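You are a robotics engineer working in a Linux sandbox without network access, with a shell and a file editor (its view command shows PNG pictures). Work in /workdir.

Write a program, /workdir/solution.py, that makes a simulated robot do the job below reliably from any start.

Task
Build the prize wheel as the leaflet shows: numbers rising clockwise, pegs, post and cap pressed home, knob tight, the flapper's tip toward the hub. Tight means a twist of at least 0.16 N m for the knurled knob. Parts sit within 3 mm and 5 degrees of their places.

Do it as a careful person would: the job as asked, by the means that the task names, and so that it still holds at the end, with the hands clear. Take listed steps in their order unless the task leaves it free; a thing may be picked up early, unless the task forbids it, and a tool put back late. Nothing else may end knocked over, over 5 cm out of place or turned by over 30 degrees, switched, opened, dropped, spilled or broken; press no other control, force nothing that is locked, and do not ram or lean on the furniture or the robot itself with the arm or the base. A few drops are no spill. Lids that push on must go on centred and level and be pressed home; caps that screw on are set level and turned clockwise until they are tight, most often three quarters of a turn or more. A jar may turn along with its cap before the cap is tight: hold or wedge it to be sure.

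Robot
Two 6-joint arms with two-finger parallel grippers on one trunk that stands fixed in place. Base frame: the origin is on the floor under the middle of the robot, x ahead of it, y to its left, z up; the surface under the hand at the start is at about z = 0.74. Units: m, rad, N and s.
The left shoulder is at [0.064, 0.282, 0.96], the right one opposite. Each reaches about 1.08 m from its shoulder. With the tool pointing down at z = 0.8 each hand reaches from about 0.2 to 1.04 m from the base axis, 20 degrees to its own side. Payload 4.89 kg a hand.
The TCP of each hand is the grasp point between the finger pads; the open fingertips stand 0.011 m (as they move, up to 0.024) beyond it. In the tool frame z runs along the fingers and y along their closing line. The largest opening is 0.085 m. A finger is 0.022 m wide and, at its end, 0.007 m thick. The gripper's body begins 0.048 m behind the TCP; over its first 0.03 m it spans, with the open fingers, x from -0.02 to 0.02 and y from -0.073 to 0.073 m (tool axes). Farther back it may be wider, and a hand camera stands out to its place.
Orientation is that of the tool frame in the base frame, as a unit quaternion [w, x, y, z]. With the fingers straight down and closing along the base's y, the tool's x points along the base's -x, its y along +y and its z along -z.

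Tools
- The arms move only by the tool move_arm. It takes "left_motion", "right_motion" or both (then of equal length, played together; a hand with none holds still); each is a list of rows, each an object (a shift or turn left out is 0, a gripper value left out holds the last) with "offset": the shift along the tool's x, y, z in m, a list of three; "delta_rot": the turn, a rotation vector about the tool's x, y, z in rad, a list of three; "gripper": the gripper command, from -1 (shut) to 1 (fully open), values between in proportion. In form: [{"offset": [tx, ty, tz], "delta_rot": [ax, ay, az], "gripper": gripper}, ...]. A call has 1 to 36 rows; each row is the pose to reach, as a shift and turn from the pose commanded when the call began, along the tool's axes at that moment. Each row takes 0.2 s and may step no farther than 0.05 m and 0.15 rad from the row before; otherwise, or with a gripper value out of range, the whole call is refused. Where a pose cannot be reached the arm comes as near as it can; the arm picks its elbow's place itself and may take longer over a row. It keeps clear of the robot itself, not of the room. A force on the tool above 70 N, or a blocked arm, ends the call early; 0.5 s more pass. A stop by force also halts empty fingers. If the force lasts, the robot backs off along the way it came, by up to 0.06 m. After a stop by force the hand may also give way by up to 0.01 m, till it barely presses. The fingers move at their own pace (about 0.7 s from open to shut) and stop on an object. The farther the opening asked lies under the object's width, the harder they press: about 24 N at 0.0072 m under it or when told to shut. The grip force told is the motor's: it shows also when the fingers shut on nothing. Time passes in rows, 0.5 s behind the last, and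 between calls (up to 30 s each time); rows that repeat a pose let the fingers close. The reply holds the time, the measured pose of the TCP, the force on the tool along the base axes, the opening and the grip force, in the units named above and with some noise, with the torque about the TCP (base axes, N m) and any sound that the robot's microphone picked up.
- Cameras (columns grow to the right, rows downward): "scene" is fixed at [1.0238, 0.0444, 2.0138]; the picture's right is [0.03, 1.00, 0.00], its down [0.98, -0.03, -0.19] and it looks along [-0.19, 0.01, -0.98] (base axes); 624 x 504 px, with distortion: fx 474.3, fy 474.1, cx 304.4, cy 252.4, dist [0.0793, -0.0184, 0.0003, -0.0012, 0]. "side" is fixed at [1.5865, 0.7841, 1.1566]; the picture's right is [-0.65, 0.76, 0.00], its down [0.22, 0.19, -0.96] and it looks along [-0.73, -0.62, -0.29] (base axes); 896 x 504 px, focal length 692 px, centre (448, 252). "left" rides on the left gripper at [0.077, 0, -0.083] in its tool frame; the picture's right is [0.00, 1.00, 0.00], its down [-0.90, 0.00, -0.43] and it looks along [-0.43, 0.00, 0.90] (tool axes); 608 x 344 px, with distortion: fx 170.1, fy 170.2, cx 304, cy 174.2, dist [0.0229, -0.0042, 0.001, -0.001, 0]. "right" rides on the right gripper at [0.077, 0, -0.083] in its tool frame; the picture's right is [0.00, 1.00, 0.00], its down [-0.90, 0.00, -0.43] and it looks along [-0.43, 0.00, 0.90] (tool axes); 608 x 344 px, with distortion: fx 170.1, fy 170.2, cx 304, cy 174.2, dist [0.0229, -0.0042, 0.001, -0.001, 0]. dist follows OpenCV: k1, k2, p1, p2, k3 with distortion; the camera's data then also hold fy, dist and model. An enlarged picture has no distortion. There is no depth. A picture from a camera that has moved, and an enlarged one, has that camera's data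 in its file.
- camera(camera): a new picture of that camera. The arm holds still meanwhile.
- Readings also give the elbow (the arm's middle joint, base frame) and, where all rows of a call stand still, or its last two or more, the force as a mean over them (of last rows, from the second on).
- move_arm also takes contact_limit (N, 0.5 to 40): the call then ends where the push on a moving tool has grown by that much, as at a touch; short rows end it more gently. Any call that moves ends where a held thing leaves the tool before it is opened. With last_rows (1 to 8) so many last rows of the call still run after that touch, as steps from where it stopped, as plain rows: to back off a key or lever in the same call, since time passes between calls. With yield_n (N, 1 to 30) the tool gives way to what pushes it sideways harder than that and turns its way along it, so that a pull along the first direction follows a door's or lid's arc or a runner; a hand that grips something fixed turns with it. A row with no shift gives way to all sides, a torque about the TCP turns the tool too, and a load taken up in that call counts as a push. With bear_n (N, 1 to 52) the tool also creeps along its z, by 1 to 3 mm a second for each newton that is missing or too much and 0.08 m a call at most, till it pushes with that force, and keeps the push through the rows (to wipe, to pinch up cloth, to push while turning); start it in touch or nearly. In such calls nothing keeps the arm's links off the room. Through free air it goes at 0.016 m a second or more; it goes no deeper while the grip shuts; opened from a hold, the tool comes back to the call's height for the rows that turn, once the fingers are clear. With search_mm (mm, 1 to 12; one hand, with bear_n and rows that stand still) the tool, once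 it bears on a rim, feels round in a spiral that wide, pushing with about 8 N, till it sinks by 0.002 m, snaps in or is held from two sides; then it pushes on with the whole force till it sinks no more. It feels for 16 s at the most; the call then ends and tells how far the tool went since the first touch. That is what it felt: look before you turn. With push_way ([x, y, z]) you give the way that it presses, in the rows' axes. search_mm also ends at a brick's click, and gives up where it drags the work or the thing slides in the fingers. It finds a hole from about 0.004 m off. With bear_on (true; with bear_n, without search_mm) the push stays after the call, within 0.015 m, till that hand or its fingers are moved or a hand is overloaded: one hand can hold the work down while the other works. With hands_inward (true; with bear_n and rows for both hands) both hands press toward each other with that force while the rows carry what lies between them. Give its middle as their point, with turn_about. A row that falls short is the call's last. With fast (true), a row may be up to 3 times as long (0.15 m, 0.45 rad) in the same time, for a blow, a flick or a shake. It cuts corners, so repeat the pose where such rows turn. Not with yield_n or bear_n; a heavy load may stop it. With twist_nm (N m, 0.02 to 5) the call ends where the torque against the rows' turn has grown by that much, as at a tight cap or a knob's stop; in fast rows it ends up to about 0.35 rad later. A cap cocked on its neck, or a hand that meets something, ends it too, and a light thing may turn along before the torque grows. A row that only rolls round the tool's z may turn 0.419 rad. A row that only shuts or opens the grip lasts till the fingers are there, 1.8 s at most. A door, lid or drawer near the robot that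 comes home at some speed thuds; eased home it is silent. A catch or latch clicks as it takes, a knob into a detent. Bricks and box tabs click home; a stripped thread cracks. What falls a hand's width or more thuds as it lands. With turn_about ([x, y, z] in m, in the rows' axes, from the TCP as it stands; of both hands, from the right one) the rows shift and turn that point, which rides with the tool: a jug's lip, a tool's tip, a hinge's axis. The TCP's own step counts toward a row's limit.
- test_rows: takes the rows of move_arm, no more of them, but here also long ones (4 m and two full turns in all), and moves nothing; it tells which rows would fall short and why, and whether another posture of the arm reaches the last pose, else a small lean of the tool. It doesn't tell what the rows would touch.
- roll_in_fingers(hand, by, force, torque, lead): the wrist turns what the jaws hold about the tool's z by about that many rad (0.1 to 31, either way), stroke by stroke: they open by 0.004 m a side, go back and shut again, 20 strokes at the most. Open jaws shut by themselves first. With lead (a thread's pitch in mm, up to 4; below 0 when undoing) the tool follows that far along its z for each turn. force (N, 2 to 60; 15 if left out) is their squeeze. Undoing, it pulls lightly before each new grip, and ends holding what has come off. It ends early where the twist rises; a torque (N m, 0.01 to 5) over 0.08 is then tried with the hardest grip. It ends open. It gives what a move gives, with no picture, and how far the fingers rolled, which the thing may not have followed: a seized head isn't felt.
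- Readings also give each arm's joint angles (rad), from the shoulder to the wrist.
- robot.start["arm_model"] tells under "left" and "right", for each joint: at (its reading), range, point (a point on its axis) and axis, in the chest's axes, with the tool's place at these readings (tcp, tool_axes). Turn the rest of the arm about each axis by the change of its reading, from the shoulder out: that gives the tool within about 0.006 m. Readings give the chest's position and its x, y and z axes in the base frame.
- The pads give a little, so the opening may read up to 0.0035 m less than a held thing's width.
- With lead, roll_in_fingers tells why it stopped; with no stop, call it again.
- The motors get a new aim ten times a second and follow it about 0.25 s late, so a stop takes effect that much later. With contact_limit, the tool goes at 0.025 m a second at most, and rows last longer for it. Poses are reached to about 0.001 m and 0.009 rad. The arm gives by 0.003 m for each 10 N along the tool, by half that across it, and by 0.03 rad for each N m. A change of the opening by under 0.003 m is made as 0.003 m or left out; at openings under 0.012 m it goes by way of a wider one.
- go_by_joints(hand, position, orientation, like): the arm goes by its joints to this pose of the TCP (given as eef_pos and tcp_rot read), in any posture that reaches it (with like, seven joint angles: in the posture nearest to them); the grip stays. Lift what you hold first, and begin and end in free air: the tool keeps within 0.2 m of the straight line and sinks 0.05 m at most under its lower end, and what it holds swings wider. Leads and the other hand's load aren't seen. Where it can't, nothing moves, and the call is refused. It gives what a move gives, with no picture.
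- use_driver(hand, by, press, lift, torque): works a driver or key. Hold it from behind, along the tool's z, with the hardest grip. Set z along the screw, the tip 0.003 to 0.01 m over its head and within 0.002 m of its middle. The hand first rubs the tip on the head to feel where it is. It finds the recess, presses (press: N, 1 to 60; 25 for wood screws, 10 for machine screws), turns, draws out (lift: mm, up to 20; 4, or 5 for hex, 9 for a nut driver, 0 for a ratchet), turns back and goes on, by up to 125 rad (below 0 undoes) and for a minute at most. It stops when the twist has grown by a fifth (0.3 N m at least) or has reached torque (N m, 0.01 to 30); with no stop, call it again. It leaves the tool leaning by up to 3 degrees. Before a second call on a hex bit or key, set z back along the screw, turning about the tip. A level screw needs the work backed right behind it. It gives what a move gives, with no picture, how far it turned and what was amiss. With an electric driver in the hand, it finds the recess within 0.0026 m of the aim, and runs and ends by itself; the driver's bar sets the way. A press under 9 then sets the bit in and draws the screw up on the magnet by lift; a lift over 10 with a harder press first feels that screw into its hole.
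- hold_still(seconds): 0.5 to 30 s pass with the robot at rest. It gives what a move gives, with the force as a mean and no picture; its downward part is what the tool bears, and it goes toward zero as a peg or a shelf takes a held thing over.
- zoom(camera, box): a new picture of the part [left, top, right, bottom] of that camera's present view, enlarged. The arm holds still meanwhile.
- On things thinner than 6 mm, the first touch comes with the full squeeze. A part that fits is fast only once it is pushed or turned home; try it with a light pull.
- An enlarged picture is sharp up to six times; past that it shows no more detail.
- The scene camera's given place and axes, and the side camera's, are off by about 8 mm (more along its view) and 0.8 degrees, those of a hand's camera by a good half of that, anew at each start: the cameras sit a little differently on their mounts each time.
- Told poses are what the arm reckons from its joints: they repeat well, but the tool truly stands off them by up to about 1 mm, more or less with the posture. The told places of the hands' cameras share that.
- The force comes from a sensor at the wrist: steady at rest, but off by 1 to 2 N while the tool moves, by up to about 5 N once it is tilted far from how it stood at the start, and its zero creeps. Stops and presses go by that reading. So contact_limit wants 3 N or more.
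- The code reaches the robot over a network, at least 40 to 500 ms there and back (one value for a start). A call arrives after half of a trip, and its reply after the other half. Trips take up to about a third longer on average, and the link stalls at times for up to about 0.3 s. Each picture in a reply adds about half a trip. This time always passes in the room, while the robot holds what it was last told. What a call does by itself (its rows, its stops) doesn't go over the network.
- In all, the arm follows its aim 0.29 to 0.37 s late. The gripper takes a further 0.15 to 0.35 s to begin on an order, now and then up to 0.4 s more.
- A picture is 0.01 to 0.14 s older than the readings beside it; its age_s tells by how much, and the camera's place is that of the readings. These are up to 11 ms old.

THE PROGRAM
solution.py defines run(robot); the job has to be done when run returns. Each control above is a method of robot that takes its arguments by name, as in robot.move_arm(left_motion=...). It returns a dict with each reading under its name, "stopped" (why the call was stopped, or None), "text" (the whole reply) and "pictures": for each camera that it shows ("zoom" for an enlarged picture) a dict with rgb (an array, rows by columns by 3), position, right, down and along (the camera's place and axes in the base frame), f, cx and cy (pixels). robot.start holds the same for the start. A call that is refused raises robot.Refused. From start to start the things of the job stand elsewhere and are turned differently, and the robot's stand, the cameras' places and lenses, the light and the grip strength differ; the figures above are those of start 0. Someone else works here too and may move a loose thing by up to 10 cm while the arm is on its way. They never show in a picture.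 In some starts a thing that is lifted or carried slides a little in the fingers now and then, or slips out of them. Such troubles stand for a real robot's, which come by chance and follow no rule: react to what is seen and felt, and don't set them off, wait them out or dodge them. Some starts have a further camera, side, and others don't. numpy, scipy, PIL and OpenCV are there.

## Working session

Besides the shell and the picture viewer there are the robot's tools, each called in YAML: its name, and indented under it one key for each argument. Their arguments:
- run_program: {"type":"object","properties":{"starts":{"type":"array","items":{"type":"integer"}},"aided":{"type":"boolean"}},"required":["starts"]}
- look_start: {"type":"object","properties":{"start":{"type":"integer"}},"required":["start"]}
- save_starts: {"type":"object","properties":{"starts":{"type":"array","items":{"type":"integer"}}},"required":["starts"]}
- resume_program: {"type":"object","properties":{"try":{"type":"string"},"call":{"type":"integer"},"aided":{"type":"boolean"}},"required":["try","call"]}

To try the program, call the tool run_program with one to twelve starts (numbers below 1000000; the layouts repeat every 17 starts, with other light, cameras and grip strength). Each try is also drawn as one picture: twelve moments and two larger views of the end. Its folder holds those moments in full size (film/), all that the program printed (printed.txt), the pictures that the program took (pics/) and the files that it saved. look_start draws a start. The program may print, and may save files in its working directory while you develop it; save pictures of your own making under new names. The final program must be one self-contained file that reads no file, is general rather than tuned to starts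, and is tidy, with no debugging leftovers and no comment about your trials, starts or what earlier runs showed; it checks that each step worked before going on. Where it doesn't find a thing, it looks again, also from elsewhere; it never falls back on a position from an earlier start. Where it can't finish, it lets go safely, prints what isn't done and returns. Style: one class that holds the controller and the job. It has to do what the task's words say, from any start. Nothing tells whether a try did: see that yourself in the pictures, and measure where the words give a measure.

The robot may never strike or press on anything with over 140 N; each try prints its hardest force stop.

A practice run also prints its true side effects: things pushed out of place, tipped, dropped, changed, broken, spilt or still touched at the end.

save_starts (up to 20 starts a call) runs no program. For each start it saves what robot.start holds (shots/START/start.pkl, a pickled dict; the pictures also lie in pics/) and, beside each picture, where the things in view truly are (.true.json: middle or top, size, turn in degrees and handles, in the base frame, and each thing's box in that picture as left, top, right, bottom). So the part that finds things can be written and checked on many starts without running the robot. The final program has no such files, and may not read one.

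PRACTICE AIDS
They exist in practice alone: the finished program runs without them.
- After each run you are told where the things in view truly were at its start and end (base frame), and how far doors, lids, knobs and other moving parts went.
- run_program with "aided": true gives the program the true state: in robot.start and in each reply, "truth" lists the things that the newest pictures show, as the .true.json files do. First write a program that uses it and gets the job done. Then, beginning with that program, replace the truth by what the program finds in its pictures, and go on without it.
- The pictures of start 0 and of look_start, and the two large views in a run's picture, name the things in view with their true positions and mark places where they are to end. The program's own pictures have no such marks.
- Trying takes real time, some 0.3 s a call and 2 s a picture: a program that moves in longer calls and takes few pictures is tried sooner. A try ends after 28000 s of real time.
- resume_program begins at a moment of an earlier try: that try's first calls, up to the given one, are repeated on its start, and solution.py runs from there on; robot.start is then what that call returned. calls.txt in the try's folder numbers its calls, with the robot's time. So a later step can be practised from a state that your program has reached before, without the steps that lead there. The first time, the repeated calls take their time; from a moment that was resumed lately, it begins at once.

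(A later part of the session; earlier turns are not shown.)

```bash
cd /workdir; ls; wc -l src/*; cat src/a_head.py
```

```text
corr0.pkl
mont.py
offl.py
old
pics
rel.pkl
runs
shots
solution.py
src
start0
survey
t_find.py
t_plan.py
t_truth.py
truth.pkl
view
  211 src/a_head.py
  148 src/b_kit.py
   86 src/d_arm.py
  111 src/e_fit.py
  138 src/f_find.py
  100 src/g_plan.py
  794 total
"""Builds the prize wheel of the leaflet with two arms.

The scene camera charts the table, and the hand cameras measure each part and its seat by fitting
known outlines to their pictures. A planner chooses hand, grasp and way. Each part is looked at in
the hand, felt into its seat and checked there before the next step begins.
"""
from types import SimpleNamespace as Record

import cv2
import numpy as np
from scipy.spatial import ConvexHull
from scipy.spatial.transform import Rotation

MM = 0.001
DEG = np.pi / 180
UP = np.array([0.0, 0.0, 1.0])
TABLE = 0.74
HANDS = ("left", "right")


# ---------------------------------------------------------------- rigid poses (4 x 4)

def pose(place=(0, 0, 0), axes=np.eye(3)):
    T = np.eye(4)
    T[:3, :3], T[:3, 3] = axes, place
    return T


def shift(x=0.0, y=0.0, z=0.0):
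    return pose((x, y, z))


def turn(x=0.0, y=0.0, z=0.0):
    return pose(axes=cv2.Rodrigues(np.array([x, y, z], float))[0])


def inverse(T):
    return pose(-T[:3, :3].T @ T[:3, 3], T[:3, :3].T)


def carry(T, points):
    return points @ T[:3, :3].T + T[:3, 3]


def rotvec(T):
    return Rotation.from_matrix(T[..., :3, :3]).as_rotvec()


def nudged(T, twist):
    """T shifted by twist[:3] and turned about its own origin by twist[3:], in outer axes."""
    return pose(T[:3, 3] + twist[:3], turn(*twist[3:])[:3, :3] @ T[:3, :3])


def twist_between(A, B):
    return np.r_[B[:3, 3] - A[:3, 3], rotvec(B @ inverse(A))]


def heading(T):
    return float(np.arctan2(T[1, 0], T[0, 0]))


def wrap(angle, period=2 * np.pi):
    return (angle + period / 2) % period - period / 2


def norm(v):
    return np.linalg.norm(v, axis=-1)


def unit(v):
    return v / np.maximum(norm(v), 1e-12)[..., None]


def polar(radius, angle):
    return np.stack([radius * np.cos(angle), radius * np.sin(angle)], -1)


def spins(count):
    return np.array([turn(z=2 * np.pi * k / count) for k in range(count)])


def grid(*axes):
    return np.stack(np.meshgrid(*axes, indexing="ij"), -1).reshape(-1, len(axes)).astype(float)


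def span(reach, step):
    return np.arange(-round(reach / step), round(reach / step) + 1) * step


# ---------------------------------------------------------------- shapes (measures in mm)
# A shape holds edge samples (point, tangent, the normals of the two faces, whether the edge
# shows also where it is no outline), the cones whose outline depends on the view, and convex
# solids.

BEVELS = unit(np.delete(grid(*[(-1, 0, 1)] * 3), 13, 0))


def solid(corners):
    normals = np.unique(np.vstack([ConvexHull(corners).equations[:, :3], BEVELS]).round(6), axis=0)
    return Record(corners=corners, normals=normals, offsets=(corners @ normals.T).max(0))


def placed(solids, T):
    return [Record(corners=carry(T, s.corners), normals=s.normals @ T[:3, :3].T,
                   offsets=s.offsets + s.normals @ T[:3, :3].T @ T[:3, 3]) for s in solids]


def shape(edges=(), cones=(), solids=()):
    return Record(edges=np.vstack([np.zeros((0, 13)), *edges]), cones=list(cones), solids=list(solids))


def joined(*shapes):
    return shape([s.edges for s in shapes], [c for s in shapes for c in s.cones],
                 [b for s in shapes for b in s.solids])


def circle(radius, z, at, below=(0, 1), above=(0, 1), crisp=True):
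    count = 12 * int(np.clip(2 + radius // 5.3, 2, 14))
    out = np.c_[polar(1, np.arange(count) * 2 * np.pi / count), np.zeros(count)]
    faces = [out * n[0] + UP * n[1] for n in (below, above)]
    return np.c_[(out * radius + [*at, z]) * MM, np.cross(UP, out), *faces, np.full(count, crisp)]


def ring(radius, z, at=(0, 0)):
    """A hole's mouth or a painted line."""
    return shape([circle(radius, z, at)])


def lathe(profile, at=(0, 0), crisp=()):
    """A convex body of revolution; the profile lists (radius, z) from the bottom up."""
    profile = np.array(profile, float)
    steps = np.diff(profile, axis=0)
    normals = [(0, -1), *unit(np.c_[steps[:, 1], -steps[:, 0]]), (0, 1)]
    edges = [circle(r, z, at, normals[k], normals[k + 1], k in crisp) for k, (r, z) in enumerate(profile)]
    cones = [np.r_[at, profile[k], profile[k + 1]] * MM for k in range(len(steps)) if steps[k, 1] > 0.9]
    rim = polar(1, np.arange(24) * np.pi / 12)
    widest = np.flatnonzero(profile[:, 0] == profile[:, 0].max())[-1]
    rings = (profile[widest, 0], profile[0, 1]), profile[widest], profile[-1]
    if profile[0, 0] < profile[widest, 0] - 0.1:
        rings = profile[0], *rings[1:]
    return shape(edges, cones, [solid(np.vstack([np.c_[rim * r + at, np.full(24, z)] for r, z in rings]) * MM)])


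def prism(outline, low, high, spacing=2.0, crisp=True):
    """A convex, anticlockwise outline drawn up from low to high."""
    outline = np.array(outline, float)
    edges = []
    for a, b in zip(outline, np.roll(outline, -1, 0)):
        count = int(norm(b - a) / spacing + 0.77) or 1
        points = a + np.outer((np.arange(count) + 0.5) / count, b - a)
        along = np.r_[unit(b - a), 0]
        for z, face, shows in ((low, -UP, False), (high, UP, crisp)):
            rest = np.r_[along, np.cross(along, UP), face, shows]
            edges.append(np.c_[points * MM, np.full(count, z * MM), np.tile(rest, (count, 1))])
    for before, a, b in zip(np.roll(outline, 1, 0), outline, np.roll(outline, -1, 0)):
        faces = [np.cross(np.r_[unit(d), 0], UP) for d in (a - before, b - a)]
        if faces[0] @ faces[1] < 0.9:
            edges += [np.r_[np.r_[a, z] * MM, UP, *faces, 0] for z in np.linspace(low, high, 6)[1:-1]]
    corners = [np.r_[p, z] for p in outline for z in (low, high)]
    return shape(edges, solids=[solid(np.array(corners) * MM)])


def block(x, y, z, spacing=2.0, crisp=True):
    return prism([(x[0], y[0]), (x[1], y[0]), (x[1], y[1]), (x[0], y[1])], *z, spacing, crisp)


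def hidden(solids, points, eye, margin=0.3 * MM):
    """Which points have one of the solids between them and the eye."""
    out = np.zeros(len(points), bool)
    rays = eye - points
    for s in solids:
        beyond = s.normals @ eye > s.offsets - margin
        room = s.offsets - margin - points @ s.normals.T
        near = np.flatnonzero(~(room[:, beyond] < 0).any(1))
        rate = rays[near] @ s.normals.T
        t = room[near] / np.where(np.abs(rate) < 1e-12, 1e-12, rate)
        out[near] |= np.where(rate < 0, t, 0).max(1) < np.where(rate >= 0, t, 1).min(1)
    return out


def gaps(solids, centres, radii, most):
    """The free room between each sphere and the solids, up to most."""
    out = np.full(len(centres), most)
    low, high = ((centres + sign * (radii + most)[:, None]).T.copy() for sign in (-1, 1))
    for s in solids:
        near = np.flatnonzero(low[2] < s.corners[:, 2].max())
        for k in (0, 1):
            near = near[(low[k, near] < s.corners[:, k].max()) & (high[k, near] > s.corners[:, k].min())]
        out[near] = np.minimum(out[near], (centres[near] @ s.normals.T - s.offsets).max(1) - radii[near])
    return out


def outline_of(body, eye):
    """Points and tangents of the edges that a shape shows to an eye in its frame."""
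    e = body.edges
    first, second = (((eye - e[:, :3]) * e[:, k:k + 3]).sum(1) > 0 for k in (6, 9))
    rows = [e[(first != second) | (first & (e[:, 12] > 0)), :6]]
    for x, y, r0, z0, r1, z1 in body.cones:
        away = eye[:2] - (x, y)
        cosine = (r0 + (r1 - r0) / (z1 - z0) * (eye[2] - z0)) / max(norm(away), 1e-9)
        if abs(cosine) < 1:
            count = int((z1 - z0) / (1.3 * MM)) + 1
            for angle in np.arctan2(away[1], away[0]) + np.array([-1, 1]) * np.arccos(cosine):
                a, b = (np.r_[polar(r, angle) + (x, y), z] for r, z in ((r0, z0), (r1, z1)))
                points = a + np.outer((np.arange(count) + 0.5) / count, b - a)
                rows.append(np.c_[points, np.tile(unit(b - a), (count, 1))])
    rows = np.vstack(rows)
    rows = rows[~hidden(body.solids, rows[:, :3], eye)]
    return rows[:, :3], rows[:, 3:]
```

```bash
cd /workdir; cat src/b_kit.py
```

```text
# ---------------------------------------------------------------- the robot

MIRROR = dict(left=np.array([1, -1, 1]), right=np.ones(3))  # the left arm is the right one's mirror image
SHOULDER = np.array([0.06, -0.42, 0.96])
UPPER_ARM, FOREARM, WRIST_ASIDE, WRIST_LINK, HAND_LENGTH = 0.425, 0.392, 0.134, 0.1, 0.242
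JOINT_LIMITS = np.array([(-1.6, 1.6), (-0.7, 1.85), (0.22, 2.6), (-1.25, 1.25), (0.4, 2.74), (-3.0, 3.0)]).T
DOWN = pose(axes=np.diag([-1.0, 1.0, -1.0]))
PARKED = {hand: shift(*MIRROR[hand] * (0.42, -0.45, 1.12)) @ DOWN for hand in HANDS}
# Spheres along upper arm, elbow, forearm and wrist: shares of the two long limbs, the offset to the
# inner side, the share of the wrist's link, and the radius with a margin.
ARM_SPHERES = np.array([*[(k, 0, 0.138, 0, 0.058) for k in np.linspace(0.3, 0.9, 8)],
                        *[(1, 0, k, 0, 0.066) for k in (0.03, 0.09, 0.145)],
                        *[(1, k, 0.007, 0, 0.048) for k in np.linspace(0.1, 0.9, 9)],
                        *[(1, 1, k, 0, 0.051) for k in (-0.01, 0.04, 0.09, 0.134)],
                        *[(1, 1, 0.134, k, 0.051) for k in (0.5, 1.1)]])
HOVER, WAY_ROOM, TURN_COST, STAGE_COST = 50 * MM, 20 * MM, 1.0, 2.5
OPEN, PAD_HALF = 85.2 * MM, 11 * MM
HAND = block((-22, 22), (-75, 75), (-85, 25)).solids + block((-60, 100), (-50, 50), (-300, -80)).solids


def fingertip(width):
    """How far the fingers reach beyond the TCP at this opening."""
    return (np.sqrt(57.15 ** 2 - (width / MM / 2 - 6.3) ** 2) - 33.3) * MM


def hand_spheres(width):
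    """Spheres (x, y, z, radius) that fill the hand; all but the fingers' hold a margin."""
    y, tip = width / MM / 2, fingertip(width) / MM
    side = [(x, y + 3.3, tip - 3.3 - back, 3.3) for x in (-7.7, -2.6, 2.6, 7.7) for back in (0, 5, 10, 16, 23, 30)]
    side += [(x, y + 8.3, tip - back, 5) for x in (-2.5, 2.5) for back in (11, 18, 26, 34)]
    side += [(x, y + out, tip - back, 12) for x in (-6, 6) for out, back in ((9, 47), (23, 54))]
    side += [(0, y / 2 + 16, tip - 65, 24), (0, y / 2 + 30, tip - 72, 24), (0, 50, -80, 28), (0, 14, -70, 25),
             (-38, 14, -102, 27), (83, 14, -101, 26)]
    middle = [(55, 0, -112, 24), (0, 0, -112, 48), *[(0, 0, -back, 50) for back in (150, 190, 230, 262)]]
    return np.vstack([side, np.array(side) * (1, -1, 1, 1), middle]) * MM


def fingers(width):
    """Solids around the fingers, which hide things from the hand's camera."""
    y, tip = width / MM / 2, fingertip(width) / MM
    parts = ((12, [(y - 0.8, tip + 1), (y + 8, tip + 1), (y + 15, tip - 6), (y + 15, tip - 40), (y - 0.8, tip - 40)]),
             (21, [(y - 3, tip - 36), (y + 30, tip - 40), (76, -70), (0, -70), (0, -47)]))
    return [solid(np.array([(x, side * y, z) for x in (-half, half) for y, z in outline]) * MM)
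            for side in (-1, 1) for half, outline in parts]


# ---------------------------------------------------------------- the kit (measures in mm)

SOCKET, PEG_CIRCLE, SEGMENT_CIRCLE, POST_IN_RACK = 142, 109.4, 73, 112
HOLES = polar(PEG_CIRCLE, np.arange(6) * 60 * DEG)

BASE = joined(lathe([(94, 0), (95, 1), (95, 10), (94.4, 11.4), (93, 12)]),
              block((80, 130), (-17.4, 17.4), (0, 12.3), crisp=False),
              lathe([(18, 0), (18, 21), (17, 22)], (SOCKET, 0)),
              lathe([(5, 12), (5, 72)]), lathe([(4.2, 72), (4.2, 82.5), (3, 84)]))
BEARING = joined(lathe([(23.4, 0), (24, 0.6), (24, 9.2), (23.2, 10)]), ring(6.7, 10))
WHEEL = joined(lathe([(118, 0), (118, 12)], crisp=(1,)), lathe([(19, 12), (19, 23.2), (18.2, 24)]),
               ring(5.8, 24), *[ring(3.1, 12, at) for at in HOLES])
SEGMENT = prism(np.vstack([polar(98.5, np.linspace(-28.8, 28.8, 13) * DEG), [(45.8, 24), (45.8, -24)]])
                - (SEGMENT_CIRCLE, 0), 0, 11.4)
PEG = joined(lathe([(1.8, 0), (3, 1.5), (3, 10)]), lathe([(5, 10), (5, 34.3), (3.7, 36)]))
COVER = joined(lathe([(55, 0), (55, 4.2), (54.4, 4.8)]), ring(47, 4.8), ring(50, 4.8),
               lathe([(19.8, 4.8), (19.8, 15.2), (19, 16)]), ring(5.8, 16))
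KNOB = lathe([(15.3, 0), (16.3, 1), (16.3, 11.5), (14.4, 14.7), (7.2, 17)])
POST = joined(lathe([(2.8, -12), (4, -10.5), (4, 0)]), lathe([(8, 0), (8, 35)], crisp=(1,)),
              lathe([(3.5, 35), (3.5, 51), (2.2, 53)]))
FLAPPER = joined(lathe([(10.6, 0), (10.6, 9.4), (10, 10)]), ring(3.9, 10),
                 prism([(5, -8.3), (40, -1), (40, 1), (5, 8.3)], 0, 10, 1.3, False))
CAP = lathe([(9, 0), (9, 12.5), (4, 17.5)])
RACK = block((-133, 133), (-15, 15), (0, 15))
LEAN = turn(y=60 * DEG)
LEAFLET = joined(block((-297, 0), (-210, 210), (-2, 0), 5.0), shape(solids=placed([solid(np.array(
    [(x, y, z) for x, z in ((-3, 0), (-151, 255), (-240, 0)) for y in (-205, 205)]) * MM)], inverse(LEAN))))

# Brightness, red over green and green over blue, as log ratios to the bare table: middle and spread.
COLOURS = dict(
    red=((-0.95, 1.35, 0.1), (0.7, 0.65, 0.45)), yellow=((-0.42, 0.14, 1.65), (0.35, 0.15, 0.65)),
    green=((-0.86, -1.45, 0.4), (0.45, 0.65, 0.3)), white=((0.33, -0.05, -0.1), (0.2, 0.07, 0.08)),
    blue=((-0.7, -1.15, -0.77), (0.45, 0.55, 0.35)), orange=((-0.6, 0.6, 1.25), (0.45, 0.2, 0.7)),
    wood=((-0.3, 0.165, 0.45), (0.6, 0.1, 0.3)), brass=((-0.7, 0.16, 1.05), (1.2, 0.2, 0.72)),
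    steel=((-0.35, -0.1, -0.17), (1.1, 0.08, 0.11)), black=((-1.35, -0.07, -0.15), (0.8, 0.28, 0.38)),
    enamel=((-1.05, -0.58, 0.0), (0.75, 0.48, 0.22)), teak=((-0.7, 0.22, 0.13), (0.9, 0.14, 0.22)))


def grasps(width, low, angles=(0,), tilts=(0, 12, 24, 35, 45), at=(0, 0)):
    """Tool poses over a resting part. The closing line is level, at one of the angles to the part's
    y; the tool leans about it by a tilt, either way, and the pads end low above the part's foot."""
    tip, out = fingertip(width * MM), []
    for angle, tilt in grid(angles, np.union1d(tilts, np.negative(tilts))) * DEG:
        tool = turn(z=angle) @ DOWN @ turn(y=tilt)
        touch = carry(tool, np.array([-8 * MM * np.clip(tilt / (15 * DEG), -1, 1), 0, tip - 3 * MM]))
        lowest = carry(tool, np.array([(side * PAD_HALF, 0, tip) for side in (-1, 1)]))[:, 2].min()
        out.append(Record(tool=shift(*(np.array(at) * MM - touch[:2]), low * MM - lowest) @ tool,
                          width=width * MM, tilt=tilt))
    return out


def kind(body, colour, turns=1, holds=(), rest=np.eye(4)):
    """A sort of thing. It rests on the table in the pose rest, and turns headings tell it apart."""
    corners = np.vstack([s.corners for s in body.solids])
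    holds = [Record(**{**vars(hold), "tool": inverse(rest) @ hold.tool}) for hold in holds]
    return Record(body=body, colour=colour, turns=turns, holds=holds, rest=rest, corners=corners,
                  radius=norm(carry(rest, corners)[:, :2]).max())


PEG_HOLDS = grasps(10, 0.8, (0, 180), (0, 15, 25, 35, 45), (9, 0)) + grasps(10, 0.8, (0, 180), (0, 20), (-2, 0)) \
    + [hold for y in (-7, 0, 7) for hold in grasps(36, 1, (90, 270), (0,), (-2, y))] \
    + grasps(36, 0.8, (90, 270), (20, 40), (-2, 0))
SEGMENTS = [f"segment {k + 1}" for k in range(6)]
PEGS = [f"peg {k + 1}" for k in range(6)]
KINDS = dict(
    base=kind(BASE, "enamel", 24),
    wheel=kind(WHEEL, "wood", 1, grasps(38, 14)),
    rack=kind(RACK, "teak", 72),
    leaflet=kind(LEAFLET, None, 120, rest=LEAN),
    cover=kind(COVER, "black", 1, grasps(39.6, 6.8)),
    **{name: kind(SEGMENT, colour, 36, grasps(52.7, 5.5, (90, 270), at=(-0.9, 0)))
       for name, colour in zip(SEGMENTS, ("red", "yellow", "green", "white", "blue", "orange"))},
    post=kind(POST, "steel", 1, grasps(16, 12, tilts=(0, 12, 24))),
    bearing=kind(BEARING, "steel", 1, grasps(48, 1.8)),
    knob=kind(KNOB, "brass", 1, grasps(32.6, 2)),
    flapper=kind(FLAPPER, "red", 24, grasps(21.2, 1.8, (0, 180))),
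    cap=kind(CAP, "black", 1, grasps(18, 2.5)),
    **dict.fromkeys(PEGS, kind(PEG, "brass", 24, PEG_HOLDS, shift(z=5 * MM) @ turn(y=90 * DEG) @ shift(z=-20 * MM))))

# Where each part belongs: on which thing, and the poses in its frame that would do.
ROUND = spins(24)
SEATS = dict(
    bearing=("base", shift(z=12 * MM) @ ROUND),
    wheel=("base", shift(z=22 * MM) @ ROUND),
    cover=("base", shift(z=46 * MM) @ ROUND),
    knob=("base", shift(z=72 * MM) @ ROUND),
    post=("base", shift(SOCKET * MM, 0, 22 * MM) @ ROUND),
    flapper=("base", np.array([shift(SOCKET * MM, 0, 57 * MM) @ turn(z=np.pi)])),
    cap=("base", shift(SOCKET * MM, 0, 67 * MM) @ ROUND),
    **dict.fromkeys(SEGMENTS, ("wheel", turn(z=30 * DEG) @ spins(6) @ shift(SEGMENT_CIRCLE * MM, 0, 12 * MM))),
    **dict.fromkeys(PEGS, ("wheel", np.vstack([shift(*at * MM, 2 * MM) @ ROUND for at in HOLES]))))
SKIRT = lathe([(118, -22), (118, 0)]).solids + lathe([(103, 12), (103, 16)]).solids
BUILT = lathe([(118, 0), (118, 60)]).solids

# ---------------------------------------------------------------- pictures

COLOUR_PLANES = np.array([[0.25, 0.25, 0.25], [0.9, -0.9, 0], [0.5, 0.5, -1.0]], np.float32)
TONE_PLANES = np.array([[1 / 3, 1 / 3, 1 / 3], [1, -1, 0], [0, 1, -1]], np.float32)
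DARK, GAMMA, EDGE_FLOOR, PIXEL_SHIFT = 14, 1.5, 0.012, -0.5
CELL, CHART_CORNER, CHART_SIZE, CHART_LEVEL = 2 * MM, np.array([0.1, -0.85]), (600, 850), TABLE + 9 * MM
```

```bash
cd /workdir; cat src/d_arm.py src/e_fit.py
```

```text
    # ------------------------------------------------------------ the arms and the room around them

    @staticmethod
    def joints_for(hand, tools):
        """Pan, lift, elbow, pitch, bend and roll that give the tool these poses, elbow up."""
        x, z, place = (tools[..., :3, k] * MIRROR[hand] for k in (0, 2, 3))
        wrist = place - HAND_LENGTH * z - SHOULDER
        pan = np.arctan2(wrist[..., 1], wrist[..., 0]) - np.arcsin(WRIST_ASIDE / np.maximum(norm(wrist[..., :2]), WRIST_ASIDE))
        out = np.stack([np.cos(pan), np.sin(pan), 0 * pan], -1)
        bend = np.arccos(np.clip((z * np.cross(UP, out)).sum(-1), -1, 1))
        pitch = np.arctan2(-(z * out).sum(-1), -z[..., 2])
        back = np.sin(pitch)[..., None] * UP - np.cos(pitch)[..., None] * out
        far, high = ((wrist + WRIST_LINK * back) * out).sum(-1), wrist[..., 2] + WRIST_LINK * back[..., 2]
        elbow = np.arccos(np.clip((far ** 2 + high ** 2 - UPPER_ARM ** 2 - FOREARM ** 2) / (2 * UPPER_ARM * FOREARM), -1, 1))
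        lift = np.arctan2(far, high) - np.arctan2(FOREARM * np.sin(elbow), UPPER_ARM + FOREARM * np.cos(elbow))
        roll = np.arctan2((z * np.cross(back, x)).sum(-1), (back * x).sum(-1))
        return np.stack([pan, lift, elbow, pitch, bend, roll], -1)

    @staticmethod
    def arm_at(hand, joints):
        """The tool's poses at rows of joints, and the centres of the spheres that fill the arm."""
        (s1, s2, _, s4, s5, s6), (c1, c2, _, c4, c5, c6) = np.sin(joints).T[..., None], np.cos(joints).T[..., None]
        slope = joints[:, 1:3].sum(1)[:, None]
        out, aside = np.c_[c1, s1, 0 * c1], np.c_[-s1, c1, 0 * c1]
        upper, fore = UPPER_ARM * (s2 * out + c2 * UP), FOREARM * (np.sin(slope) * out + np.cos(slope) * UP)
        link = c4 * out - s4 * UP
        z = c5 * aside - s5 * (s4 * out + c4 * UP)
        x = -c6 * link - s6 * np.cross(z, link)
        limbs = np.stack([upper, fore, aside, WRIST_LINK * link], 1)
        place = SHOULDER + upper + fore + WRIST_ASIDE * aside + WRIST_LINK * link + HAND_LENGTH * z
        x, z, place = (v * MIRROR[hand] for v in (x, z, place))
        tools = np.tile(np.eye(4), (len(joints), 1, 1))
        tools[:, :3] = np.stack([x, np.cross(z, x), z, place], -1)
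        return tools, (SHOULDER + ARM_SPHERES[:, :4] @ limbs) * MIRROR[hand]

    def in_range(self, joints):
        return ((joints > JOINT_LIMITS[0]) & (joints < JOINT_LIMITS[1])).all(-1)

    def solids(self, without=()):
        return [s for name, thing in self.things.items() if name not in without for s in thing.solids]

    def room(self, hand, tools, spheres, solids, most=12 * MM):
        """The free room around each sphere of the hand and the arm, at each pose of the tool."""
        centres = np.concatenate([spheres[:, :3] @ tools[:, :3, :3].transpose(0, 2, 1) + tools[:, None, :3, 3],
                                  self.arm_at(hand, self.joints_for(hand, tools))[1]], 1)
        radii = np.r_[spheres[:, 3], ARM_SPHERES[:, 4]]
        other = placed(HAND, PARKED[HANDS[hand == "left"]])
        room = gaps(solids + other, centres.reshape(-1, 3), np.tile(radii, len(tools)), most).reshape(centres.shape[:2])
        return np.where(centres[..., 2] - radii < TABLE, -1.0, room)

    def effort(self, hand, tools, width, solids):
        """How awkward it is to bring the tool straight down to each pose; infinite where it can't be done."""
        joints, above = self.joints_for(hand, tools), self.joints_for(hand, shift(z=HOVER) @ tools)
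        able = self.in_range(joints) & self.in_range(above) & (np.abs(joints - above)[:, 5] < 1)
        cost = np.full(len(tools), np.inf)
        if able.any():
            room = self.room(hand, tools[able], hand_spheres(width), solids)
            _, _, elbow, _, bend, roll = np.maximum(joints, above * (0, 0, 0, 0, 0, 1))[able].T if False else joints[able].T
            cost[able] = 0.12 * ((1 - room / (12 * MM)) ** 4).sum(1) + np.where(room.min(1) < 0.8 * MM, np.inf, 0) \
                + 2 * np.maximum(0.55 - np.minimum(elbow, above[able, 2]), 0) + 0.02 * roll ** 2 \
                + 0.3 * (bend - np.pi / 2) ** 2
        return cost

    def line(self, start, goal, step=10 * MM):
        twist = twist_between(start, goal)
        count = int(max(norm(twist[:3]) / step, norm(twist[3:]) / 0.03)) + 1
        return np.array([nudged(start, twist * k / count) for k in range(count + 1)])

    def route(self, hand, start, goal, spheres, solids):
        """The lowest free way from start to goal: up, over by the joints, and down. None if there is none."""
        ends = self.joints_for(hand, np.array([start, goal]))
        best, most = None, 0.0
        for height in (0.0, 0.1, 0.13, 0.17, 0.22, 0.28, 0.35, 0.42):
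            raised = ends.copy()
            for joints, tool in zip(raised, (start, goal)):
                joints[1] -= max(TABLE + height - tool[2, 3], 0) / (UPPER_ARM * np.sin(joints[1]) + FOREARM * np.sin(joints[1] + joints[2]))
            stops = [ends[0], *raised, ends[1]]
            legs = [np.linspace(a, b, int(np.abs((b - a) * (1, 1, 1, 0.5, 0.5, 0.3)).sum() / 0.012) + 2) for a, b in zip(stops, stops[1:])]
            tools = self.arm_at(hand, np.vstack(legs))[0]
            room = self.room(hand, tools, spheres, solids, WAY_ROOM)
            over = slice(len(legs[0]), len(tools) - len(legs[2]))
            allowed = np.minimum(room[[0, -1]].min(0), WAY_ROOM) - 1 * MM
            spare = min((room - np.minimum(allowed, 3 * MM)).min() + WAY_ROOM,
                        (room[over] - np.where(spheres_close(room), allowed, WAY_ROOM - 1 * MM)).min() + WAY_ROOM) if False else 0
        return best

    # ------------------------------------------------------------ fitting shapes to pictures

    @staticmethod
    def view_of(picture):
        """A picture as a pinhole view with smooth, nearly linear colours."""
        rgb, f = np.asarray(picture["rgb"], np.uint8), float(picture["f"])
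        if picture.get("dist") is not None:
            K = np.array([[f, 0, picture["cx"]], [0, picture.get("fy", f), picture["cy"]], [0, 0, 1]])
            rgb = cv2.undistort(rgb, K, np.asarray(picture["dist"], float), None, K * [[1], [f / K[1, 1]], [1]])
        rgb = cv2.GaussianBlur(((rgb.astype(np.float32) + DARK) / 255) ** GAMMA, (0, 0), 0.8)
        axes = Rotation.from_matrix(np.array([picture["right"], picture["down"], picture["along"]]).T)
        told = pose(picture["position"], axes.as_matrix())
        centre = np.array([picture["cx"], picture["cy"] * f / picture.get("fy", f)]) + PIXEL_SHIFT
        return Record(rgb=rgb, told=told, pose=told, f=f, centre=centre, size=np.array(rgb.shape[1::-1]),
                      arms=[], screens=[])

    @staticmethod
    def project(view, points):
        local = (points - view.pose[:3, 3]) @ view.pose[:3, :3]
        return view.centre + view.f * local[..., :2] / np.maximum(local[..., 2:], 1e-3)

    @staticmethod
    def sample(image, pixels):
        flat = np.asarray(pixels, np.float32).reshape(-1, 2)
        square = np.resize(flat, (len(flat) // 512 + 1, 512, 2))
        values = cv2.remap(image, square, None, cv2.INTER_LINEAR, borderMode=cv2.BORDER_REPLICATE)
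        return values.reshape(-1, *image.shape[2:])[:len(flat)].reshape(*pixels.shape[:-1], *image.shape[2:])

    def seen_edges(self, view, body, T):
        """The shape's edge points that the view should show, their pixels and edge normals."""
        eye = view.pose[:3, 3]
        points, tangents = outline_of(body, carry(inverse(T), eye))
        points, tangents = carry(T, points), tangents @ T[:3, :3].T
        pixels = self.project(view, points)
        keep = (pixels > 4).all(1) & (pixels < view.size - 5).all(1)
        keep[keep] = ~hidden(view.arms + view.screens, points[keep], eye)
        points, pixels = points[keep], pixels[keep]
        along = unit(self.project(view, points + tangents[keep] * 1e-4) - pixels)
        return points, pixels, along[:, ::-1] * (1, -1)

    def edge_rows(self, view, body, T, reach):
        """How a twist of the shape moves its edges, how far the picture's lie off them, and their weights."""
        points, pixels, normals = self.seen_edges(view, body, T)
        if len(points) < 12:
            return np.zeros((0, 6)), np.zeros(0), np.zeros(0)
        steps = np.arange(-reach - 2, reach + 3)
        line = pixels[:, None] + normals[:, None] * steps[:, None]
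        along = normals[:, None, ::-1] * (1, -1)
        profile = sum(self.sample(view.rgb, line + along * k) for k in (-1.5, 0, 1.5))
        profile = profile / profile.mean(1, keepdims=True) @ COLOUR_PLANES.T / GAMMA
        slope = norm(profile[:, 2:] - profile[:, :-2]) / 2
        before, middle, after = slope[:, :-2], slope[:, 1:-1], slope[:, 2:]
        peak = (middle >= before) & (middle > after) & (middle > EDGE_FLOOR)
        merit = peak * np.sqrt(middle) * np.exp(-0.5 * (steps[2:-2] / (0.7 * reach)) ** 2)
        index = np.arange(len(points)), merit.argmax(1)
        a, b, c = before[index], middle[index], after[index]
        miss = steps[2:-2][index[1]] + 0.5 * (a - c) / np.minimum(a - 2 * b + c, -1e-9)
        weight = peak[index] * b / (b + 2 * EDGE_FLOOR)
        local = (points - view.pose[:3, 3]) @ view.pose[:3, :3]
        pull = np.c_[normals, -(normals * local[:, :2]).sum(1) / local[:, 2]] * view.f / local[:, 2:]
        pull = pull @ view.pose[:3, :3].T
        return np.c_[pull, np.cross(points - T[:3, 3], pull)], np.where(peak[index], miss, 0), weight

    @staticmethod
    def robust_step(rows, miss, weight, amounts, reach):
        """The change of the amounts, each likely within one, that best explains the misses."""
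        step = np.zeros(len(amounts))
        for _ in range(4):
            w = weight / (1 + ((miss - rows @ step) / (0.4 * reach)) ** 2)
            step = np.linalg.solve(rows.T @ (rows * w[:, None]) + np.eye(len(step)), rows.T @ (w * miss) - amounts)
        return step

    def refine(self, views, body, T, freedom, reaches=(6, 4, 3, 2, 2)):
        """Fits the shape's pose to the edges. The rows of freedom are the likely twists.

        Returns the pose and how well the pictures bear it out, from 0 to 1."""
        amounts, start, support = np.zeros(len(freedom)), T, 0.0
        for reach in reaches:
            rows, miss, weight = map(np.concatenate, zip(*[self.edge_rows(v, body, T, reach) for v in views]))
            if not len(rows):
                return start, 0.0
            rows = rows @ freedom.T
            step = self.robust_step(rows, miss, weight * min(1, 60 * len(views) / len(rows)), amounts, reach)
            amounts += step
            T = nudged(start, amounts @ freedom)
            support = float(np.mean(np.minimum(1.5 * weight, 1) * (np.abs(miss - rows @ step) < 1.5)))
        return T, support

    def sweep(self, view, body, T, twists, blur):
        """Of T's twisted copies, the one whose outline lies on the strongest edges."""
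        points, _, normals = self.seen_edges(view, body, T)
        if len(points) < 12:
            return T
        pick = slice(None, None, len(points) // 120 + 1)
        arms, normals = points[pick] - T[:3, 3], normals[pick]
        turns = Rotation.from_rotvec(twists[:, 3:]).as_matrix()
        pixels = self.project(view, arms @ turns.transpose(0, 2, 1) + (T[:3, 3] + twists[:, :3])[:, None])
        smooth = np.log(cv2.GaussianBlur(view.rgb, (0, 0), blur)) @ COLOUR_PLANES.T / GAMMA
        jump = norm(self.sample(smooth, pixels + normals * blur) - self.sample(smooth, pixels - normals * blur))
        return nudged(T, twists[(jump / (jump + 0.15)).mean(1).argmax()])

    def match(self, view, body, T, slide, swing=0.0, steps=8):
        """Finds a shape that stands within slide and swing of T, at T's height."""
        scale = view.f / norm(T[:3, 3] - view.pose[:3, 3])
        step = max(slide / steps, 1.5 / scale)
        angles = span(swing, step / norm(body.edges[:, :3]).max())
        twists = grid(span(slide, step), span(slide, step), [0], [0], [0], angles)
        T = self.sweep(view, body, T, twists, max(0.7 * step * scale, 1.2))
        freedom = np.diag([4 * MM, 4 * MM, 0.3 * MM, 0, 0, 0.1 if swing else 0])
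        return self.refine([view], body, T, freedom, (int(1.5 * step * scale) + 1, 4, 3, 2, 2))
```

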